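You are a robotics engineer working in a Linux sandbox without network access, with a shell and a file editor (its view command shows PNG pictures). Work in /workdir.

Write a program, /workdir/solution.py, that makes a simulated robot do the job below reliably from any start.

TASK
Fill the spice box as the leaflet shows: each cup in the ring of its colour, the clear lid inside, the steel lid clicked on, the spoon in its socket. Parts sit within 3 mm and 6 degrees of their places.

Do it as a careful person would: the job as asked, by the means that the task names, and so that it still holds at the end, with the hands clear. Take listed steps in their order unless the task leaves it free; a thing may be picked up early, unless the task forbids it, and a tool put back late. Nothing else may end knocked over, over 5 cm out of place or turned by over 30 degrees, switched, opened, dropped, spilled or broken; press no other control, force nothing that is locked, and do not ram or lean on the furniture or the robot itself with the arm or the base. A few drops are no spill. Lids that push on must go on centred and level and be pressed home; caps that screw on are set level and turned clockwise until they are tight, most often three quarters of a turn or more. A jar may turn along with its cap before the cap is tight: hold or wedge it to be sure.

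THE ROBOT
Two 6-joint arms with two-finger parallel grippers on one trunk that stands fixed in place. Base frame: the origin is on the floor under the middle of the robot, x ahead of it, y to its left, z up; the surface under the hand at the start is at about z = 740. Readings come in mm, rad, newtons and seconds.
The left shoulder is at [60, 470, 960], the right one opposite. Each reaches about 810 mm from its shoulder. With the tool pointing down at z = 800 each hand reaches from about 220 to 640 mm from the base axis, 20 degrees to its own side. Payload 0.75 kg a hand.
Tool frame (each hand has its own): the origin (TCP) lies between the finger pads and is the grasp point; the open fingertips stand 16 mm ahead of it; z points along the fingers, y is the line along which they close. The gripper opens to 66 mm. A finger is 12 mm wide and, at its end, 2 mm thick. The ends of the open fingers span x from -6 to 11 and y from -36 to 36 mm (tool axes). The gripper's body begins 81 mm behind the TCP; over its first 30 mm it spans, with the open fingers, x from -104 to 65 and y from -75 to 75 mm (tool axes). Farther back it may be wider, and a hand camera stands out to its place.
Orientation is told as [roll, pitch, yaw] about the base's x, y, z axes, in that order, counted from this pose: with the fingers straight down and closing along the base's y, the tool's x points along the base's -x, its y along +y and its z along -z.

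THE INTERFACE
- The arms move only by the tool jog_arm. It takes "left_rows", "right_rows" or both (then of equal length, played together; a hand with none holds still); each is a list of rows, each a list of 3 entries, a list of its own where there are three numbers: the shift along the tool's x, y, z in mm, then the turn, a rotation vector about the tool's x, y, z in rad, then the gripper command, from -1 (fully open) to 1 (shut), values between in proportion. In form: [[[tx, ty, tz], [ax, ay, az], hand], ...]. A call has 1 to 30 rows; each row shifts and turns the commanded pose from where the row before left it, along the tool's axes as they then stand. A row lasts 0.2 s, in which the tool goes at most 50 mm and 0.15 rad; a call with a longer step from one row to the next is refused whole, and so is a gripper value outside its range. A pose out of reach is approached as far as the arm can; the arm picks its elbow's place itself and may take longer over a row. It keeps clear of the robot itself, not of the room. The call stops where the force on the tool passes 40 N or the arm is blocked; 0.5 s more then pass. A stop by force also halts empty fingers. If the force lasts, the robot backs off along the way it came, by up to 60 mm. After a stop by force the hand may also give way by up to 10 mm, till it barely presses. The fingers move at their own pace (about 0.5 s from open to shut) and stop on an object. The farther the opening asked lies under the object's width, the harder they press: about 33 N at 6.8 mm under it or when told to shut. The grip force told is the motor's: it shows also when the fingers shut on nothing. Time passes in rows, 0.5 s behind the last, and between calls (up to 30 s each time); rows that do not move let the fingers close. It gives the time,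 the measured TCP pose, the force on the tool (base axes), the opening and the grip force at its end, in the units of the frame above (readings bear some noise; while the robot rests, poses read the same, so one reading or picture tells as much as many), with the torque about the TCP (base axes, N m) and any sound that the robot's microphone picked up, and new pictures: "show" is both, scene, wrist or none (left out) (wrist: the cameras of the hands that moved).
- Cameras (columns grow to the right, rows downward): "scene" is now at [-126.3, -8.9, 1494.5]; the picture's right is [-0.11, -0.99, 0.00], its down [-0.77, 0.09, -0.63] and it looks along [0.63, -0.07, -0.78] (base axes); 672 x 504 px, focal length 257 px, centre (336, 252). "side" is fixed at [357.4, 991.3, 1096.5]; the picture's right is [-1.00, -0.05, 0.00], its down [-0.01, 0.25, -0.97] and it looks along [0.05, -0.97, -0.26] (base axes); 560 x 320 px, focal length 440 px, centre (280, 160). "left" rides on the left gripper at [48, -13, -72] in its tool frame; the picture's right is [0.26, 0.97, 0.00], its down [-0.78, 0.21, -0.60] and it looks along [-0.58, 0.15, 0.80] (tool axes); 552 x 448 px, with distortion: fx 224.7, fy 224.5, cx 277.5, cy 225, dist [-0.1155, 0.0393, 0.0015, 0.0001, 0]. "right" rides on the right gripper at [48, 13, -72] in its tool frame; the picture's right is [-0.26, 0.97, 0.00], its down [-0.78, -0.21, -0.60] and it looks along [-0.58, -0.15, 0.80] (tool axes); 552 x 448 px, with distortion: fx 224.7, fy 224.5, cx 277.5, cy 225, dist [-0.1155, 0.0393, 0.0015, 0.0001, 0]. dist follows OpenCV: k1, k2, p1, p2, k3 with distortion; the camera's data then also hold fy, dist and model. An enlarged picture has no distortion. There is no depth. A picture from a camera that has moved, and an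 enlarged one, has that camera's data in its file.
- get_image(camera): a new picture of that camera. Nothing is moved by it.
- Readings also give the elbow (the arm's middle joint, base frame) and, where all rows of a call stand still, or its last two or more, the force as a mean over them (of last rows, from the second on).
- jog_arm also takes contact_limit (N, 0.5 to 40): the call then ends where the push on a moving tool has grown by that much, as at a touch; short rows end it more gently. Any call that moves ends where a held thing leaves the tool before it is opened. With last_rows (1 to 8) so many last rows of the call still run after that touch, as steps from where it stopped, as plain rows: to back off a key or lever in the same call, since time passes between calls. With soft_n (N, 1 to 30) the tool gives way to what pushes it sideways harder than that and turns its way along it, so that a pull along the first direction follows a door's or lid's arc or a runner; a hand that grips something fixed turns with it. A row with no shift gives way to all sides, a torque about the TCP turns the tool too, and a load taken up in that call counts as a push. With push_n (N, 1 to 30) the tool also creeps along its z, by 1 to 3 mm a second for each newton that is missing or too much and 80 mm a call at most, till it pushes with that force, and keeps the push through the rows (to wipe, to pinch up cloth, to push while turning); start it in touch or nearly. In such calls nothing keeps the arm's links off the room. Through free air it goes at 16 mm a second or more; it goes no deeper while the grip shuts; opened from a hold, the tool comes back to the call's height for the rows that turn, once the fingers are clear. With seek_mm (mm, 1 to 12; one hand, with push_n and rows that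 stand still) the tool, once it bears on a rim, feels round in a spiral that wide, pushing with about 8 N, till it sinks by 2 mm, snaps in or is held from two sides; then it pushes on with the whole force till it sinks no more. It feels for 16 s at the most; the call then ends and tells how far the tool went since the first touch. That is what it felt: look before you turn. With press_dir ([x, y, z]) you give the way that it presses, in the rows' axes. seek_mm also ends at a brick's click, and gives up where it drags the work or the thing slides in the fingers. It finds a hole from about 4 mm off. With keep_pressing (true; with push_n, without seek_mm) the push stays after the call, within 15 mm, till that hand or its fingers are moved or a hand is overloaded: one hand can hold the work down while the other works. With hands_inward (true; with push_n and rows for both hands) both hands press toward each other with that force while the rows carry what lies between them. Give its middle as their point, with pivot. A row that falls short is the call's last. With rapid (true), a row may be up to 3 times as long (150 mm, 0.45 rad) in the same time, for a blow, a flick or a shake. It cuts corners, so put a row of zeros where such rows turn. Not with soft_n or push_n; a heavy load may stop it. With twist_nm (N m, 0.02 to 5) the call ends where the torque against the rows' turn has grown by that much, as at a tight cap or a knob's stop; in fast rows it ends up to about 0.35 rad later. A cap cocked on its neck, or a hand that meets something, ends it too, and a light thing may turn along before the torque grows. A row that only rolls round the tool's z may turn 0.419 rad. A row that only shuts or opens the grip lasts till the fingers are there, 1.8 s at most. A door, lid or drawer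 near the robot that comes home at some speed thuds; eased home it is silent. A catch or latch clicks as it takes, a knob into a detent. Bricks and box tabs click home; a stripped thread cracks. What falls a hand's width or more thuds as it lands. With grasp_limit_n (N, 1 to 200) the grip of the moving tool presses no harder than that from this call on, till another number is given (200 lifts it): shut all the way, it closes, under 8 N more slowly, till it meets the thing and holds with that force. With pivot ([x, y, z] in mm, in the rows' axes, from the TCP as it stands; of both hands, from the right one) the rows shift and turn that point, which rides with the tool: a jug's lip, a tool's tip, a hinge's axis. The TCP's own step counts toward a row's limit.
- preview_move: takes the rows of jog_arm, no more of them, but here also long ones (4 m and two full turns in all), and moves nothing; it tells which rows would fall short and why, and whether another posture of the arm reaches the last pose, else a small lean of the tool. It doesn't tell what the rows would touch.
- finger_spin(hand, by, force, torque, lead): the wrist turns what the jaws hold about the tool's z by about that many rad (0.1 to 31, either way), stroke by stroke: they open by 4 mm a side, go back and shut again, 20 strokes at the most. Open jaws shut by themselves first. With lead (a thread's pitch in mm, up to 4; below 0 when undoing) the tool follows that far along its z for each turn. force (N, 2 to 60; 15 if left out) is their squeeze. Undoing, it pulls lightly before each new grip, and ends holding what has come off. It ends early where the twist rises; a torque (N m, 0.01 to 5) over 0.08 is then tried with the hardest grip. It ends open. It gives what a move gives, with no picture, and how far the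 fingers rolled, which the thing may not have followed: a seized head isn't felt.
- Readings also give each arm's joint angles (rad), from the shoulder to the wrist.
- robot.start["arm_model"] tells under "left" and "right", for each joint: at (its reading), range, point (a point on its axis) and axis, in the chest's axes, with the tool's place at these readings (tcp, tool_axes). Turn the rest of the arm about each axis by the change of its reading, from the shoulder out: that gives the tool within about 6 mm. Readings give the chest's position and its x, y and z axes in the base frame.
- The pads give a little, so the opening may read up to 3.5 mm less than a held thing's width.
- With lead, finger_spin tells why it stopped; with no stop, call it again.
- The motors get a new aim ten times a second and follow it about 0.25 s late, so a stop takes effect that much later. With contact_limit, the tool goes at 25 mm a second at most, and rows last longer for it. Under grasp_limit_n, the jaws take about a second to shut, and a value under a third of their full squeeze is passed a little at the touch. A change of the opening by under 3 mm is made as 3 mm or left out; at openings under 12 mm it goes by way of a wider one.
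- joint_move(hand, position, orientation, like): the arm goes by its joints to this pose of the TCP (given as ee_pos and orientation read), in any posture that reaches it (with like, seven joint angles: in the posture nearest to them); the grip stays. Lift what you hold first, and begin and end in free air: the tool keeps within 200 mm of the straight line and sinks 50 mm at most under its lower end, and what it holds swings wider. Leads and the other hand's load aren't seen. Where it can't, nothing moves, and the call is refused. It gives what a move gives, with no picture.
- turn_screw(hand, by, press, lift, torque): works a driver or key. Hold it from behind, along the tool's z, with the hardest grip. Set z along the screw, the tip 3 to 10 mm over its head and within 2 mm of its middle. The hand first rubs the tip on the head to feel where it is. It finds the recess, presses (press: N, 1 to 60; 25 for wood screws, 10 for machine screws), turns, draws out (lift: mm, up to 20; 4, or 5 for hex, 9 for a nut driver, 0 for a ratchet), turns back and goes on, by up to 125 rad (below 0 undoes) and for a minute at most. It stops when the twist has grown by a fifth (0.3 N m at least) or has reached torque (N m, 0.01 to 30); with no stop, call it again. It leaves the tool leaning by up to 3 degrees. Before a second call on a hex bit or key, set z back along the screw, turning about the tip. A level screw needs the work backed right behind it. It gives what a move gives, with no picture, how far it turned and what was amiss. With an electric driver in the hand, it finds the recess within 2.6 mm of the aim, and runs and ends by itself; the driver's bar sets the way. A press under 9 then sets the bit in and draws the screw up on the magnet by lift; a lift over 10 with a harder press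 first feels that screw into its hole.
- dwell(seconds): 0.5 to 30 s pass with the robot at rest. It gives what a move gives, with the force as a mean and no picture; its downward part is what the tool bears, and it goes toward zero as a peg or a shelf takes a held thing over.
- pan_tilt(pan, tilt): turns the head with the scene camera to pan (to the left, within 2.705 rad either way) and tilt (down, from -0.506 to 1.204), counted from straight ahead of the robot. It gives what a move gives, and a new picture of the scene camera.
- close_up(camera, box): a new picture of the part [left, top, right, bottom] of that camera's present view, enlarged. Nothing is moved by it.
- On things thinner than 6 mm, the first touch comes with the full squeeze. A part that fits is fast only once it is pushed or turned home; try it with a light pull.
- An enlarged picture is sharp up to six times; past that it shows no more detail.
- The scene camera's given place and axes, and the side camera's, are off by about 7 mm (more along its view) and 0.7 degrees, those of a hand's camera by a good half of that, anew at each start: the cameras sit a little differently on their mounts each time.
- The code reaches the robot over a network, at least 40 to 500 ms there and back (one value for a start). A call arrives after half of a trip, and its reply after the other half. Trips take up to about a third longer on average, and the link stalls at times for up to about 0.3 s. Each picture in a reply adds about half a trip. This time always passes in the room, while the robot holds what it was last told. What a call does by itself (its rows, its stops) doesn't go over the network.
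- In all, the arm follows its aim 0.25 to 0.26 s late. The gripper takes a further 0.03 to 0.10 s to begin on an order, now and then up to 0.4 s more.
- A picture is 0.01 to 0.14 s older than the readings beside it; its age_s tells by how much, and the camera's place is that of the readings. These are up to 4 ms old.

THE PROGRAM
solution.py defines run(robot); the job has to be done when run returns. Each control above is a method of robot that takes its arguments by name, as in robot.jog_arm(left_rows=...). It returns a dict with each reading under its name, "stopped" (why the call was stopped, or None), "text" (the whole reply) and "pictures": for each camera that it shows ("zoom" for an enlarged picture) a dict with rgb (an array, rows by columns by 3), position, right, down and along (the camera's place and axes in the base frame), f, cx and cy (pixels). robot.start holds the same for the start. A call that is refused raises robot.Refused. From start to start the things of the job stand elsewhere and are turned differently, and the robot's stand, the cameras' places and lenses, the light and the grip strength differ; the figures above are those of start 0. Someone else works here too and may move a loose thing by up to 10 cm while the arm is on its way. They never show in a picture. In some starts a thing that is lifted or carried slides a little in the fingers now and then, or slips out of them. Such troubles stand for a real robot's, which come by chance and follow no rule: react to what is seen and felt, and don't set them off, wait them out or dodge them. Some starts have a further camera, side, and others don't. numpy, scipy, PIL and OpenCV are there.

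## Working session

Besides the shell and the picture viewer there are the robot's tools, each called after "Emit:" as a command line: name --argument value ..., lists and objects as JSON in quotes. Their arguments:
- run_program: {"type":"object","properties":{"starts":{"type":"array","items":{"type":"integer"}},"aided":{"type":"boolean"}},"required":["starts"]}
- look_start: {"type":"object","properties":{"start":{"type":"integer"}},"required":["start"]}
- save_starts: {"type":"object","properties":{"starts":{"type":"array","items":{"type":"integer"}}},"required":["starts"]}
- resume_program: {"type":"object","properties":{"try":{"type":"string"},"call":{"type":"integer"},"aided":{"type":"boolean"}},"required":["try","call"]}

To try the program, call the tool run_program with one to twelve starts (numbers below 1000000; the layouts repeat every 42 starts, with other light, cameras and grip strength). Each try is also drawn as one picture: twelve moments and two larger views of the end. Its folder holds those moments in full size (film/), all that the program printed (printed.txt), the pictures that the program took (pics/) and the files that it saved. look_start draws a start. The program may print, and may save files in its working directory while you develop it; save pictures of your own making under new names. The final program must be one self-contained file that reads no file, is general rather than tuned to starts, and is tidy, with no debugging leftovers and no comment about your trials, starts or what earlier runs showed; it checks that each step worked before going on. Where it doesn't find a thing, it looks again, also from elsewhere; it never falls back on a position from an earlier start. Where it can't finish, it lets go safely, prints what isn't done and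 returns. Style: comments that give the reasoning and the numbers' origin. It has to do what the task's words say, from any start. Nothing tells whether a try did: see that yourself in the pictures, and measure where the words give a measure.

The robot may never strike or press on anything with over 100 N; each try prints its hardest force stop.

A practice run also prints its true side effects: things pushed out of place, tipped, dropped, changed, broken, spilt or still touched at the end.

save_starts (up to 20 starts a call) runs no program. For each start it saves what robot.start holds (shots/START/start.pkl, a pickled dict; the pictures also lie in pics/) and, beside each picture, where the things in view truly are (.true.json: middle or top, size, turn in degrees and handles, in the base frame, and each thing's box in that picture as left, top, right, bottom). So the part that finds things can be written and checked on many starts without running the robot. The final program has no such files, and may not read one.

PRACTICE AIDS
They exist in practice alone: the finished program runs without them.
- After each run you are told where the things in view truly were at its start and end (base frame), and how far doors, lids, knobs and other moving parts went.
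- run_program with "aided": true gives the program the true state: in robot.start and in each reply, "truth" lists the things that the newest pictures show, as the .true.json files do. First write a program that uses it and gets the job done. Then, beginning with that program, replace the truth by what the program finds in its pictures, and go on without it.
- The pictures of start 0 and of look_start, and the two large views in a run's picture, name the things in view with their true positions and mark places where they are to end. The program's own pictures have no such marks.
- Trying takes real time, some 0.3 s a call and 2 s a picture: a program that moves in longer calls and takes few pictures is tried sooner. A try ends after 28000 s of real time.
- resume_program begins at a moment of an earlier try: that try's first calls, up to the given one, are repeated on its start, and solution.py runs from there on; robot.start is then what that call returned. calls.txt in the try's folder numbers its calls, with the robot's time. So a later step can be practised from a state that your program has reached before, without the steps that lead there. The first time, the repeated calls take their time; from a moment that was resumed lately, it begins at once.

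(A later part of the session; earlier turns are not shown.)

```bash
cd /workdir/runs; f(){ grep -n -B$3 -A$4 -E "down \[ *[-0-9.]+ +[-0-9.]+ +$2" 019_start$1/log.txt | cut -d: -f2- | cut -c1-170 | sed -E 's/^[0-9]+-//'; echo; }; f 15 "13.1" 7 10; f 57 "4.8" 6 12; f 92 "7.9" 6 6; f 101 "17" 6 6; grep -E "turmeric" 019_start57/log.txt | tail -4 | cut -c1-200
```

```text
[220] v39 r fennel  True 0.75/0.75  248 [-0.2 -0.3  0.8 -0.4 -0.2  0. ] T[ 390 -297  770]e[-1  3  1]
[228] v40 r fennel HELD True 0.71/0.71  273 [ 0.2 -0.8  0.8 -0.4 -0.2  0. ] T[ 390 -298  803]e[-2  3  1]
[228] > insert right call 110
[232] v41 r fennel HELD True 0.72/0.72  273 [-0.1 -0.1  0.  -0.1  0.   0. ] T[479  34 824]e[0 4 1]
[232] v42 r box  True 0.56/0.57  161 [ 0.9  1.3  0.1  0.1 -0.1  0.2] T[433  -2 768]e[-1  4  0]y-1@-3
[232] v42 r holder  True 0.61/0.61  364 [ 0.1  0.2  0.1 -0.   0.   0.5] T[433  11 755]e[0 3 0]y-1@-2
[243] mouth [0 0 0] [0.6 0.6 4.8]
[245] down [ 5.3  1.8 13.1] [-2.4, -4.3, 12.3]
[246] v43 r fennel HELD True 0.72/0.74  277 [-1.3 -0.6  0.5 -0.7  1.8 -0. ] T[482  36 830]e[ 0  4 -1]
[246] v44 r box  True 0.52/0.60 MOVED 157 [ 0.1  0.5 -0.3  0.1  0.1  1.3] T[433  -1 768]e[0 3 0]y1@-3
[246] v44 r holder  True 0.60/0.64  319 [-0.8 -0.4  0.   0.   0.  -1.8] T[432  11 755]e[-1  5  0]y1@-3
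[251] mouth [0 0 0] [-0.2  0.1  3.5]
[253] down [ 0.3  0.2 -0.3] [-9.6, -10.7, 5.1]
[481  42 745]T[481  38 766]e[0 4 1]
[261] plan mustard 12.25 left 18.00
[261] > pick mustard call 133
[261] > calibrate left call 133
[269] v49 l steel lid  True 0.70  202 [ 2.9  3.9  1.8  1.7  0.6 -1.5] T[523 365 774]e[2 2 0]

[493] v101 l clear lid  True 0.84/0.84  184 [ 0.1 -0.1 -0.1 -0.  -0.1 -0. ] T[384 230 759]e[ 8 -2  1]
[498] v102 l clear lid HELD True 0.79/0.79  147 [-0.3  0.2 -0.1 -0.1  0.1 -0. ] T[385 230 789]e[ 8 -2  0]
[498] > insert left call 289
[502] v103 l clear lid HELD True 0.75/0.66  147 [ 0.   0.   0.1  0.1 -0.3  0. ] T[424  13 828]e[ 8 -2  0]
[502] v104 l box  True 0.81/0.81  135 [0.1 0.2 0.  0.2 0.1 0. ] T[428   1 768]e[ 8 -2 -1]y1@-3
[510] mouth [0 0 0] [ 0.  -0.1  4. ]
[512] down [ 1.7 -3.2  4.8] [-0.4, 1.2, 7.8]
[513] v105 l clear lid HELD True 0.74/0.49  147 [ 0.4 -0.3  0.1 -1.1 -1.4  0. ] T[428  14 830]e[ 8 -2  0]t2/3
[513] v106 l box  True 0.80/0.81  132 [ 0.2 -0.2 -0.3  0.  -0.  -0. ] T[428   1 768]e[ 8 -2 -1]y1@-3
[520] mouth [0 0 0] [ 1.3 -0.9  6.9]
[522] down [ 0.3 -1.3  3.7] [1.5, -0.7, 8.5]
[523] mouth [1.8 0.  0. ] [-0.3  0.3  2.8]
[524] down [0.6 0.3 0.6] [-2.5, 2.2, 4.1]
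[528] v107 l clear lid  True 0.88/0.72  163 [1.4 0.1 0.8 0.3 0.  0. ] T[430  14 798]e[ 8 -2  0]
[528] seated clear lid [1.  0.3 0.4] [ 0.2  0.1 -0. ]
[438  12 787]T[430  14 798]e[ 8 -2  0]
[533] plan steel lid 4.86 left 18.00
[541] v111 l box  True 0.58/0.61  222 [ 0.1  0.1 -0.5  0.   0.1  0.2] T[428   1 768]e[ 8 -2 -1]y2@-3
[541] > pick steel lid call 322

[425] v67 r turmeric HELD True 0.93/0.93  272 [-0.3 -0.   0.1  0.1  0.1  0. ] T[ 421 -406  805]e[4 2 0]
[425] > insert right call 191
[431] v68 r turmeric HELD True 0.91/0.91  272 [-0. -0.  0. -0.  0. -0.] T[433 -44 830]e[1 2 0]
[431] v69 r box  True 0.68/0.69  295 [ 0.5 -0.  -0.6  0.   0.  -0.2] T[432   0 768]e[0 2 0]y0@1
[431] v69 r holder  True 0.79/0.79  176 [ 0.1 -0.5  0.2  0.   0.   0.3] T[432  12 755]e[0 2 0]y1@2
[441] mouth [0 0 0] [ 0.4 -0.   4. ]
[443] down [0.7 1.6 7.9] [0.1, 0.1, 0.7]
[445] v70 r turmeric HELD True 0.92/0.92  273 [ 0.6 -0.3  0.4  0.  -1.   0. ] T[434 -46 830]e[1 2 0]
[445] v71 r box  True 0.71/0.71  291 [ 0.   0.4 -0.2  0.1  0.  -0.1] T[432   0 768]e[0 2 0]y0@1
[445] v71 r holder  True 0.78/0.79  169 [-0.4 -0.9  0.3  0.   0.   0.2] T[432  12 755]e[0 2 0]y1@2
[453] mouth [0 0 0] [-0.   0.7  5.8]
[455] down [-0.5  1.6  0. ] [-0.2, -1.2, 6.5]
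[459] centred [0.6 0.9 0.8]

[300] v62 r chilli HELD True 0.87/0.87  281 [-0.3 -0.2 -0.2  0.  -0.1 -0. ] T[ 562 -137  803]e[5 2 0]
[300] > insert right call 169
[305] v63 r chilli HELD True 0.80/0.80  282 [-0.1 -0.1  0.2  0.1 -0.   0. ] T[335 120 834]e[5 3 1]
[305] v64 r box  True 0.57/0.57  132 [ 0.6  0.9  0.1  0.1 -0.1  0.1] T[349  46 768]e[4 3 1]y-0@11
[305] v64 r holder  True 0.71/0.71  228 [-0. -0. -0.  0.  0. -0.] T[347  59 755]e[5 3 1]y0@10
[312] mouth [0 0 0] [1.1 0.9 4.5]
[314] down [ 1.8  5.8 17. ] [-6.5, -12.6, 17.0]
[316] v65 r chilli HELD True 0.62/0.81 MOVED 285 [-1.3 -3.2  0.5 -4.6  1.9  0. ] T[337 114 833]e[5 2 1]t5/5
[316] v66 r box  True 0.60/0.61  136 [ 0.1  0.1 -0.2  0.   0.   0. ] T[348  47 768]e[5 2 1]y-0@11
[316] v66 r holder  True 0.73/0.73  213 [-0.9 -1.  -0.3  0.  -0.1  0.4] T[346  58 755]e[5 3 1]y-1@11
[326] mouth [0 0 0] [-1.3 -0.4  3.1]
[328] down [0.1 1.  0.1] [-5.5, -12.2, 7.7]
[330] centred [0.8 0.3 1.1]

[385] v76 r turmeric  True 0.88/0.89  238 [ 0.1 -0.5  0.7 -0.2 -0.2  0. ] T[ 321 -354  770]e[ 4 -2  1]
[389] v77 r turmeric HELD True 0.88/0.88  265 [ 0.3 -0.3  1.  -0.4 -0.6  0. ] T[ 322 -355  803]e[ 3 -1  0]
[393] v78 r turmeric HELD True 0.90/0.90  266 [-0.  -0.1  0.1 -0.1  0.1 -0. ] T[423 -42 830]e[ 6 -3 -1]
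[415] survey turmeric:[433 -45 744]T[425 -41 766]e[ 8 -3  0]
```

```bash
cd /workdir/runs; grep -B5 -A9 "Trouble: stopped" 019_start15/log.txt | cut -c1-200; grep -B8 -A8 "does not get" 019_start15/log.txt | cut -c1-200
```

```text
[545] v99 r rock salt  True 0.53/0.55  111 [ 1.2 -0.3  0.7  0.1  0.2 -0. ] T[ 484 -155  770]e[ 6 -2  0]
[547] v100 r rock salt  True 0.67/0.68  241 [-0.3 -0.2  1.2 -0.4  0.2  0. ] T[ 484 -155  770]e[ 6 -2  1]
[555] v101 r rock salt HELD True 0.69/0.69  269 [ 0.3 -0.2  0.9 -0.  -0.3  0. ] T[ 481 -156  794]e[ 6 -2  0]
[555] > insert right call 292
[558] STOP right stopped in row 5 (right hand): the held thing left the tool; the commanded pose is now the [ 445.3 -102.7  848.9] call 293
[558] Trouble: stopped in row 5 (right hand): the held thing left the tool.
[558] > recover call 293
[563]   find rock salt loose 0.70 0.70 [ 529.  -203.3  776.2] 90.97
[563]   find rock salt loose 0.60 0.60 [ 530.3 -204.9  777.1] 87.37
[563]   find rock salt loose 0.71 0.71 [ 528.8 -203.2  776.3] 90.98
[563]   find rock salt loose 0.70 0.70 [ 529.2 -203.3  776. ] 90.96
[563]   find rock salt loose 0.70 0.70 [ 529.2 -203.3  775.9] 90.97
[563] survey rock salt:[ 514 -189  776]t91T[ 532 -202  770]e[-2 -2  5]t91/90
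[563] > pick rock salt call 299
[609] v106 r rock salt  True 0.48/0.32  134 [ 6.5 -0.1 -2.3  1.1  1.1 -1. ] T[ 532 -202  770]e[ 4 -2  2]t92/90
--
[740] v130 l clear lid  True 0.75/0.74  170 [-0.7 -1.7  0.   0.1 -0.  -0.3] T[384 230 759]e[ 7 -2  1]
[742] v131 l clear lid  True 0.70/0.69  189 [ 0.  -0.2  0.2  0.  -0.1 -0. ] T[384 230 759]e[ 7 -2  1]
[750] v132 l clear lid HELD True 0.79/0.79  153 [-0.9  1.1  0.7 -0.5 -0.5  0. ] T[382 230 787]e[ 7 -1  1]
[750] > insert left call 390
[753] STOP left stopped in row 5 (left hand): the held thing left the tool; the commanded pose is now the  [394.  181.9 841.3] call 391
[753] Trouble: stopped in row 5 (left hand): the held thing left the tool.
[753] > recover call 391
[759]   find clear lid  0.55 0.78 [392.9 227.6 757.4] 0.25
[759] survey
[759] plan clear lid 8.75 left 18.00
[769] v136 l box  True 0.63/0.64  226 [ 0.6 -0.1 -0.3  0.   0.   0.2] T[433  -1 768]e[ 6 -2  0]y-0@-3
[769] > pick clear lid call 398
[773] v137 l clear lid  True 0.71/0.71  171 [-1.  -0.9  0.4  0.2 -0.1 -0. ] T[384 228 760]e[ 7 -2  0]
[775] v138 l clear lid  True 0.73/0.73  191 [ 0.3  0.6  0.1  0.1 -0.2  0. ] T[384 228 760]e[ 7 -1  0]
[784] v139 l clear lid HELD True 0.76/0.76  154 [-1.1  1.4  0.6 -0.7 -0.2  0. ] T[382 229 786]e[ 6 -2  1]
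[318] > pick chilli call 168
[327] v60 r chilli  True 0.67/0.67  118 [-0.4  1.   1.2 -0.5  0.2  0.1] T[ 565 -204  770]e[3 1 1]
[329] v61 r chilli  True 0.74/0.74  254 [-0.1 -0.5  1.3 -0.3  0.1 -0. ] T[ 565 -204  770]e[3 1 1]
[336] v62 r chilli HELD True 0.80/0.80  269 [ 0.5 -0.6  0.9 -0.2 -0.9  0. ] T[ 566 -203  801]e[2 0 1]
[336] > insert right call 178
[341] v63 r chilli HELD True 0.70/0.70  269 [-0.1 -0.1  0.1 -0.1  0.  -0. ] T[434  67 829]e[ 4  0 -2]
[341] v64 r box  True 0.53/0.54  146 [-2.7 -1.2 -1.4 -0.1  0.2  0. ] T[433  -1 768]e[ 5 -1  0]y-0@-3
[341] v64 r holder  True 0.64/0.66  254 [-0.9 -0.1  0.5  0.1 -0.1 -0.7] T[432  12 755]e[ 6 -1 -1]y-0@-3
[348] Trouble: the hand does not get the chilli over its place.
[348] > recover call 186
[350] > set_down right call 187
[354] v65 r chilli HELD True 0.71/0.71  268 [ 0.1  0.2 -0.3 -0.1  0.1  0. ] T[285  95 792]e[ 6 -1 -2]
[365] survey chilli:[290  90 740]T[284  95 761]e[ 6 -5  0]
[365] plan chilli 7.63 left 10.00
[365] > pick chilli call 197
[374] v69 l chilli  True 0.63/0.63  110 [ 1.2  5.2 -1.7  0.2  0.   0. ] T[284  95 761]e[ 7 -1  0]
[376] v70 l chilli  True 0.81/0.81  237 [-0.5  0.  -0.1  0.2 -0.  -0. ] T[284  95 761]e[ 7 -1  0]
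```

```bash
cd /workdir/dev; ls; wc -l src/*.py; cat build.sh
```

```text
a.txt
a1.pkl
a1.py
a2.py
a3.py
a4.py
a5.py
a6.py
a7.py
b.txt
base0.py
batch.py
build.sh
cl.py
ctl0.py
debug.py
e1.py
e2.py
e3.py
e4.py
e5.py
e6.py
e7.py
e8.py
ed.py
f15.png
f6.png
good016.py
good019.py
kin0.py
lay.py
lib.py
m.png
mont.py
n1.py
n2.py
n3.py
n4.py
n5.py
n6.py
n7.py
rp.py
scn.py
sh1.py
sh2.py
sh3.py
sh4.py
sh5.py
sl.py
src
t_fall.py
t_head.py
t_head2.py
t_home.py
t_plan.py
t_scan.py
t_sp1.py
t_sp2.py
t_surv.py
t_tint.py
vis0.py
x_fall.py
x_spoon.py
  140 src/10_geom.py
   78 src/20_shape.py
   91 src/25_things.py
  173 src/30_fit.py
  268 src/40_world.py
  214 src/50_survey.py
  151 src/60_arm.py
  268 src/70_plan.py
  409 src/80_job.py
 1792 total
cd /workdir/dev
if [ "$1" = clean ]; then cat src/*.py | grep -v '^ *note(' > ../solution.py; else cat src/*.py debug.py $1 > ../solution.py; fi
python3 -m py_compile ../solution.py; rm -rf ../__pycache__
```

```bash
cd /workdir/dev; cat src/80_job.py
```

```text
# ----------------------------------------------------------------------------------- the job

# A part's place: the thing that takes it and the pose there; the heights above that at which the part
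# meets one guide after another, and the one at which it is level with the highest thing round it; how
# far short of its place the hand may seem to stop if the part has not come down on an edge; and where
# to aim, one try after another, before looking again.
Seat = namedtuple("Seat", "parent pose guides rim short hops", defaults=[2.5, [(0, 0, 0)]])
# The parts have 0.6 to 2.2 mm of play all round, and the notch has 1.5 mm to either side of the key.
HOPS = [(0, 0, 0), *around((0, 0, 0), 1.8), *around((0, 0, 0), 3.4) @ rot_z(30 * DEG)]
KEY_HOPS = [(0, y, 0) for y in (0, 1.6, -1.6, 3, -3)]
# The middle half of a hand's picture, where the fingers and what they hold are.
CLOSE = (138, 70, 414, 294)
TOUCH = np.zeros(6)


class Job:
    def __init__(self, robot):
        self.robot = robot
        self.world = world = World(robot)
        world.arms = {side: Arm(world, side) for side in ("right", "left")}
        self.plan = Planner(world)
        # In the leaflet's order.
        self.seats = {world.holder: Seat(world.box, pose(BOX_FLOOR * UP), (34, 17.5), 52, 3.5, KEY_HOPS)}
        self.seats.update((cup, Seat(world.holder, pose(RINGS[cup.name]), (HOLDER_TOP,), 52)) for cup in world.cups)
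        self.seats[world.clear_lid] = Seat(world.box, pose((BOX_FLOOR + CUP_TOP) * UP), (9,), 9)
        self.seats[world.steel_lid] = Seat(world.box, pose(48 * UP), (9,), 9, 4.8)
        self.seats[world.spoon] = Seat(world.box, pose((0, SOCKET_Y, 10)), (31,), 50, 12)
        self.head = self.box_home = self.just_seated = None
        self.slides = Counter()

    # Looking.

    def park(self, arm):
        """Out to the side and up, where the hand hides nothing from the head."""
        out = 1 if arm.name == "left" else -1
        goal = pose((330, 520 * out, 980), tool_axes(0.2 * out))
        if self.head is None:
            arm.jump(goal)
        elif norm((arm.here - goal)[:3, 3]) > 60:
            arm.move(*self.plan.way(arm, goal), step=40)

    def overview(self):
        """Check with the head that the loose things are where they were, and search for the others."""
        world = self.world
        for arm in world.arms.values():
            self.park(arm)
        if self.head is None:
            self.head = View(self.robot.pan_tilt(pan=0.0, tilt=0.9)["pictures"]["scene"])
        survey = Survey(world, self.head)
        for thing in world.others():
            if thing.parent is None and not survey.confirm(thing):
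                world.lose(thing)
        if self.just_seated:
            self.review(survey, self.just_seated)
        untouched = world.spoon.name not in world.belief.value
        survey.hunt([thing for thing in world.things if thing is not world.spoon])
        if untouched and world.block.known:
            world.settle(world.spoon, pose(), world.spoon.play(0.4), world.block)
        if self.box_home is None and world.box.known:
            self.box_home = world.at(world.box)[:3, 3].copy()

    def review(self, survey, thing):
        """A part that was felt to go home counts as seated unless the head finds it somewhere else."""
        world, parent, self.just_seated = self.world, thing.parent, None
        there, place = world.belief.value[thing.name], world.at(thing)
        if parent.known and not (survey.confirm(thing) and norm((world.at(thing) - place)[:3, 3]) < 5):
            world.lose(thing)
            survey.hunt([thing])
            note("review", thing.name, thing.known, (world.at(thing) - place)[:3, 3])
            if not thing.known or norm((world.at(thing) - place)[:3, 3]) < 8:
                world.settle(thing, there, thing.play(), parent)

    def look(self, arm, thing, slack, close=False):
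        """Look at a thing with a hand's camera; Trouble if it is not about where it should be."""
        view = self.world.picture(arm, CLOSE if close else None)
        if not self.world.observe(view, thing, slack):
            arm.misses += 1
            raise Trouble(f"the {arm.name} hand does not see the {thing.name} where it should be")
        return view

    def zoom_on(self, thing):
        return self.world.enlarged(self.head, apply(self.world.at(thing), thing.middle), 6)

    def calibrate(self, arm):
        """Learn an arm's errors by looking at the large things on its side from three postures."""
        if arm.misses > 2:
            arm.forget_offsets()
        if arm.calibrated:
            return
        world, found = self.world, 0
        board, out = world.boards[arm.name == "left"], 1 if arm.name == "left" else -1
        if not board.known:
            raise Trouble(f"the {board.name} is nowhere to be seen")
        arm.set_opening(66)
        world.find_fingers(arm)
        marks = [t for t in world.others() if t in (world.steel_lid, world.box, world.holder, board, world.clear_lid)]
        for x, y, z, yaw, lean in ((-50, -30, 950, -0.3, 0), (0, -130, 930, -0.9, 0.35), (-40, 0, 910, 0.6, -0.2)):
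            goal = pose(world.at(board)[:3, 3] * [1, 1, 0] + (x, out * y, z), tool_axes(out * yaw, lean))
            arm.move(*self.plan.way(arm, goal))
            view = world.picture(arm)
            # The nearest thing with clear edges comes first, while the errors are still large.
            marks.sort(key=lambda t: norm((world.at(t) - goal)[:2, 3]) + 200 * (t in (board, world.clear_lid)))
            found += sum(bool(world.observe(view, thing)) for thing in marks)
        if found < 4:
            arm.forget_offsets()
            raise Trouble(f"the {arm.name} hand does not recognise the things under it")
        arm.calibrated = True

    # Taking and putting.

    def pick(self, thing, plan):
        """Take a thing, looking at it from two heights on the way down. Returns the arm that has it."""
        world, hold, arm = self.world, self.plan.hold[thing], plan.arm
        self.calibrate(arm)
        arm.ask_opening(hold.opening)
        arm.move(*self.plan.way(arm, above(world.at(thing) @ plan.grasp, hold.clear + 30)))
        if thing.parent:
            slack = thing.play(1.5)
            world.observe(world.picture(arm), thing.parent, thing.parent.spread(6, 0.5, 0.005, 0.08))
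        else:
            _, doubt, tilt = world.rest(thing, world.at(thing)[:3, 3])
            slack = thing.spread(6, doubt, max(tilt, 0.005), 0.08, world.at(thing))
        self.look(arm, thing, slack)
        plan = self.plan.carry(thing, world.at(thing), plan.goals, arm)
        if plan is None:
            raise Trouble(f"seen from near by, the {thing.name} cannot be taken as planned")
        arm.move(*self.plan.way(arm, above(world.at(thing) @ plan.grasp, hold.clear)))
        self.look(arm, thing, slack, close=thing.radius < 30)
        goal = world.at(thing) @ plan.grasp
        arm.ask_opening(plan.opening)
        arm.arrive(above(goal, hold.clear), 2, 6)
        arm.arrive(goal, 1.5, 2)
        if norm(arm.miss(goal)) > 5:
            raise Trouble(f"the fingers do not get down to the {thing.name}")
        # 6.8 mm under a thing's width gives the full squeeze.
        arm.set_opening(hold.width - 9)
        if abs(arm.opening - hold.width) > 3:
            raise Trouble(f"the fingers shut to {arm.opening:.0f} mm on the {thing.name}")
        # Shutting squares the thing up with the pads and centres it between them.
        grip = shifted(inv(plan.grasp), -between(goal, arm.here)[:3] * [1, 0, 1])
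        world.settle(thing, grip, thing.spread(1.5, 1.5, 0.03, hold.twist, pivot=apply(plan.grasp, PINCH)), arm)
        arm.held = thing
        arm.move(shifted(arm.here, 30 * UP), step=12)
        self.check_grip(arm)
        arm.misses = 0
        return arm

    def holds(self, arm):
        return arm.held is not None and arm.opening > self.plan.hold[arm.held].width - 3.5

    def check_grip(self, arm):
        """See how the thing sits in the fingers now, for it may have slid."""
        world, thing = self.world, arm.held
        if not self.holds(arm):
            raise Trouble(f"the {thing.name} has slipped out of the fingers")
        pinch, twist = apply(inv(self.grip_of(arm)), PINCH), self.plan.hold[thing].twist
        world.belief.loosen(thing.name, thing.spread(0.3, 0.3, 0.004, 0.1 * twist, pivot=pinch))
        slack = thing.spread(3, 4, 0.1, twist, pivot=pinch)
        # The hand looks along the spoon, so how that has swung or slid is for the head to see.
        if thing is world.spoon and world.observe(self.zoom_on(thing), thing, slack):
            world.observe(world.picture(arm, CLOSE), thing)
        else:
            self.look(arm, thing, slack, close=thing.radius < 30)

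    def grip_of(self, arm):
        return self.world.belief.value[arm.held.name]

    def best_goal(self, arm, goals):
        price, place = self.plan.placing(arm, arm.held, [inv(self.grip_of(arm))], goals)[0]
        if price == np.inf:
            raise Trouble(f"as the {arm.held.name} sits in the fingers, it cannot be put down there")
        return place

    def release(self, arm, place, spread, parent=None):
        """Open a little, so as to touch nothing near by, and go straight up."""
        thing, hold = arm.held, self.plan.hold[arm.held]
        arm.set_opening(hold.width + LOOSE)
        arm.held = None
        self.world.settle(thing, place, spread, parent)
        arm.move(shifted(arm.here, (hold.clear + 20) * UP), step=12)

    def set_down(self, arm, goals):
        """Leave what the hand holds at a free spot."""
        thing, place = arm.held, self.best_goal(arm, goals)
        arm.move(*self.plan.way(arm, shifted(place @ inv(self.grip_of(arm)), 25 * UP)))
        with contextlib.suppress(Trouble):      # it has to be put down even if it cannot be made out
            self.check_grip(arm)
        if not self.holds(arm):
            raise Trouble(f"the {thing.name} has slipped out of the fingers")
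        hand = place @ inv(self.grip_of(arm))
        arm.arrive(shifted(hand, 6 * UP), 3, 3)
        arm.move(shifted(hand, -2 * UP), step=4, extra=TOUCH)
        self.release(arm, goals[0] if tilt_of(place) < 1 and not thing.turns else place, thing.spread(3, 0.5, 0.002, 0.05))

    def goals(self, thing):
        """The poses at which a part counts as in its place; a round one may be turned any way."""
        seat = self.seats[thing]
        base = self.world.at(seat.parent) if self.world.box in self.world.chain(seat.parent) else self.goals(seat.parent)[0]
        return [base @ seat.pose @ upright((0, 0, 0), yaw) for yaw in ([0] if thing.turns else YAWS)]

    def check_seat(self, arm, parent):
        """Look at what is to take the held part; where the part hides it from the hand, the head looks."""
        world, view = self.world, self.world.picture(arm)
        seen = world.observe(view, world.box, world.box.spread(4, 0.3, 0.003, 0.06))
        if parent is world.holder:
            seen = world.observe(view, parent, parent.play(2)) or seen
        if not seen and world.observe(self.zoom_on(world.box), world.box, news_only=True) is False:
            raise Trouble("the box is not where it was")

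    def insert(self, arm):
        """Bring the held part into its place, steering by pictures of both."""
        world, thing = self.world, arm.held
        seat = self.seats[thing]
        over = seat.rim + self.plan.hold[thing].droop
        there = inv(world.at(seat.parent)) @ self.best_goal(arm, self.goals(thing))

        def hand(height, aside=(0, 0, 0)):
            return world.at(seat.parent) @ pose(height * UP + aside) @ there @ inv(self.grip_of(arm))

        for hops in (seat.hops, HOPS[:7], HOPS):
            arm.move(*self.plan.way(arm, hand(over)))
            self.check_grip(arm)
            self.check_seat(arm, seat.parent)
            self.best_goal(arm, [world.at(seat.parent) @ there])
            foot = self.grip_of(arm)[:3, 3]
            marks = apply(self.grip_of(arm), [(0, 0, 0)] + [(79, 0, HOLDER_TOP)] * (thing is world.holder))
            arm.arrive(hand(over - 5), 2, 4, foot)
            for k, aside in enumerate(hops):
                world.heard = ""
                for height in seat.guides[-1 if k else 0:]:
                    if arm.arrive(hand(height + 4, aside), 0.8, 2.5, marks) > 3.5:
                        raise Trouble(f"the hand does not get the {thing.name} over its place")
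                    note("mouth", np.array(aside), arm.miss(hand(height, aside), marks).ravel())
                # Aiming 3 mm too low makes sure of the touch; the soft joints then press with some 3 N.
                arm.move(hand(-3, aside), step=5, extra=TOUCH)
                note("down", arm.miss(hand(0), marks).ravel(), arm.reply[arm.name + "_ft_force"])
                if arm.miss(hand(0), foot)[2] < seat.short and (thing is not world.steel_lid or self.press(arm, foot)):
                    if thing is world.holder or thing in world.cups:
                        self.centre(arm, world.at(world.box) @ pose(BOX_FLOOR * UP + there[:3, 3] * [1, 1, 0], there[:3, :3]))
                    self.release(arm, there, thing.play(), seat.parent)
                    return self.check_seated(arm, thing)
        raise Trouble(f"the {thing.name} does not go down into its place")

    def centre(self, arm, place):
        """The holder's play and a cup's add up to 3 mm, so whatever is held draws it to the box's middle."""
        goal, foot = place @ inv(self.grip_of(arm)), self.grip_of(arm)[:3, 3]
        if norm(arm.miss(goal, foot)[:2]) > 1.4:
            arm.arrive(shifted(goal, 2 * UP), 0.8, 2, foot, tries=3)
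            arm.move(shifted(goal, -2 * UP), step=5, extra=TOUCH)
            note("centred", arm.miss(goal, foot))
            self.world.belief.loosen(self.world.holder.name, self.world.holder.play() * (arm.held is not self.world.holder))

    def press(self, arm, foot):
        """Press the steel lid straight down, harder and harder, and tell whether it was heard to snap on."""
        home = shifted(arm.here, -2 * UP)
        for newtons in range(8, 45, 6):      # the robot itself stops at 40 N
            if "snap" in self.world.heard or arm.go(home, extra=arm.bearing(-newtons * UP, foot)):
                break
            note("press", newtons, arm.miss(home, foot), arm.reply[arm.name + "_ft_force"])
        arm.go(arm.here, extra=TOUCH)
        return "snap" in self.world.heard

    def check_seated(self, arm, thing):
        """Look at a part that has been let go; if it is seen to sit wrong, it counts as loose again."""
        world, seat = self.world, self.seats[thing]
        if thing is world.steel_lid:      # it has snapped on, and must not be pulled at any more
            return
        self.just_seated = thing
        # Straight from above, the rim of a cup cannot be told from its spice; that is left to the head.
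        if thing is world.spoon:
            world.observe(self.zoom_on(thing), thing)
            seen = world.observe(world.picture(arm, CLOSE), thing, thing.play(0.3) + thing.spread(0, 0, 0, 0.2))
        else:
            seen = thing not in world.cups and world.observe(world.picture(arm), thing, thing.spread(3, 4, 0.05, 0.1))
        if seen:
            there = world.belief.value[thing.name]
            off = between(seat.pose @ upright((0, 0, 0), 0 if thing.turns else yaw_of(there)), there)
            note("seated", thing.name, off[:3], off[3:] / DEG)
            if norm(off[:3]) > 3 or abs(off[5]) > 4.5 * DEG or norm(off[3:5]) > 5 * DEG and thing is not world.spoon:
                world.settle(thing, world.at(thing), thing.spread(1, 1, 0.01, 0.02))
                self.just_seated = None
                raise Trouble(f"the {thing.name} does not sit in its place")

    # Moving the box.

    def slide_box(self, target):
        world, box = self.world, self.world.box
        arm, first, _ = self.plan.shove(target)
        self.calibrate(arm)
        arm.ask_opening(SHOVE_OPENING)
        arm.move(*self.plan.way(arm, shifted(first, 70 * UP)))
        self.look(arm, box, box.spread(6, 0.5, 0.003, 0.05))
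        _, first, last = self.plan.shove(target, arm)
        arm.move(*self.plan.way(arm, shifted(first, 45 * UP)))
        arm.arrive(shifted(first, 40 * UP), 3, 6)
        arm.arrive(first, 3, 2)
        if norm(arm.miss(first)) > 7:
            raise Trouble("the fingers do not get down beside the wall of the box")
        # The waist gives 8 mm to a newton, so what the hand falls short by is added as it goes.
        shift, extra = (last - first)[:3, 3], np.zeros(6)
        for s in [*np.linspace(0, 1, int(norm(shift) / 30) + 2)[1:], 1]:
            goal = shifted(first, s * shift)
            stopped = arm.go(goal, step=8, extra=extra)
            note("slid", arm.miss(goal), arm.reply[arm.name + "_ft_force"], extra * STIFFNESS)
            extra += 0.8 * (arm.reading_for(goal) - arm.q)
            if stopped or norm(arm.reply[arm.name + "_ft_force"]) > 25:
                break
        moved = unit(shift) * max(unit(shift) @ (arm.here - first)[:3, 3] - 14, 0)
        world.settle(box, shifted(world.at(box), moved), box.spread(6, 0.5, 0.002, 0.12))
        back = shifted(arm.here, -12 * unit(shift))
        arm.move(back, shifted(back, 70 * UP), step=12)
        self.look(arm, box, box.spread(15, 0.5, 0.002, 0.2))

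    def draw_box_near(self, target):
        """Slide the box to where both arms reach into it, after moving aside what stands in its way."""
        world, here = self.world, self.world.at(self.world.box)
        shift = target - here[:3, 3]
        lane = [(apply(here, (x, y, 0)) + s * shift, r + 5) for s in np.linspace(0, 1, 12) for x, y, r, _ in world.box.solids]
        for thing in self.seats:
            if thing.known and thing.parent is None:
                if min(norm(world.at(thing)[:2, 3] - p[:2]) - r for p, r in lane) < thing.radius:
                    goals = [shifted(goal, shift) for goal in self.goals(thing)]
                    return self.move_aside(thing, goals, [(p, r + 25) for p, r in lane])
        self.slide_box(target)

    # The steps.

    def move_aside(self, thing, goals, keep_clear=()):
        plan = self.plan.by_way_of(thing, goals, keep_clear)
        if plan is None:
            raise Trouble(f"no hand can bring the {thing.name} nearer to its place")
        self.set_down(self.pick(thing, plan), plan.goals)

    def advance(self, thing):
        """One action toward seating a part."""
        world = self.world
        for needed in (world.box, thing):
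            if not needed.known:
                raise Trouble(f"the {needed.name} is nowhere to be seen")
        if isinstance(thing.parent, Arm):
            return self.insert(thing.parent)
        too_far, target = self.plan.beyond_reach(world.at(world.box)[:3, 3]), self.plan.workplace()
        astray = world.at(world.box)[:3, 3] - self.box_home
        if thing is world.spoon:
            # The closed box goes back to where it stood before the spoon is put in, which sliding would turn.
            if norm(astray) > 40 and self.slides[thing] < 3:
                self.slides[thing] += 1
                return self.slide_box(self.box_home + 25 * unit(astray))
        elif too_far > self.plan.beyond_reach(target) + 15 and self.slides[thing] < 6:
            self.slides[thing] += 1
            return self.draw_box_near(target)
        plan = self.plan.carry(thing, world.at(thing), self.goals(thing))
        if plan is None:
            return self.move_aside(thing, self.goals(thing))
        note("plan", thing.name, plan.price, plan.arm.name, np.arccos(-plan.grasp[2, 2]) / DEG)
        if thing.radius > 80:
            # A wide part hides the box, so the hand looks at that first, from where it is going to be.
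            arm = plan.arm
            self.calibrate(arm)
            place = self.plan.placing(arm, thing, [plan.grasp], plan.goals)[0][1]
            arm.ask_opening(66)
            arm.move(*self.plan.way(arm, shifted(place @ plan.grasp, 75 * UP)))
            self.look(arm, world.box, world.box.spread(4, 0.3, 0.003, 0.08))
            plan = plan._replace(goals=self.goals(thing))
        self.insert(self.pick(thing, plan))

    def recover(self):
        """After trouble: lift the hands clear, and put down what they still hold so as to take it afresh."""
        world = self.world
        for arm in world.arms.values():
            if arm.held and not self.holds(arm):
                world.lose(arm.held)
                arm.held = None
            if arm.held is None and arm.reply[arm.name + "_gripper_force"] > 5:
                arm.set_opening(arm.opening + LOOSE)
            if arm.here[2, 3] < TABLE + 120:
                arm.go(shifted(arm.here, (TABLE + 130 - arm.here[2, 3]) * UP), step=12)
            if arm.held and arm.held is not world.spoon:
                for p in self.plan.free_spots(arm.held):
                    goals = sum(self.plan.standing(arm.held, p), [])
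                    if self.plan.placing(arm, arm.held, [inv(self.grip_of(arm))], goals)[0][0] < np.inf:
                        self.set_down(arm, goals)
                        break

    def unseated(self):
        return [thing for thing, seat in self.seats.items() if thing.parent is not seat.parent]

    def do(self):
        troubles = 0
        for _ in range(60):
            try:
                self.overview()
                todo = self.unseated()
                if not todo:
                    return
                self.advance(todo[0])
            except (Trouble, self.robot.Refused) as why:
                print(f"Trouble: {why}.")
                troubles += 1
                with contextlib.suppress(Trouble, self.robot.Refused):
                    self.recover()
                if troubles > 7:
                    break


def run(robot):
    Job(robot).do()
```

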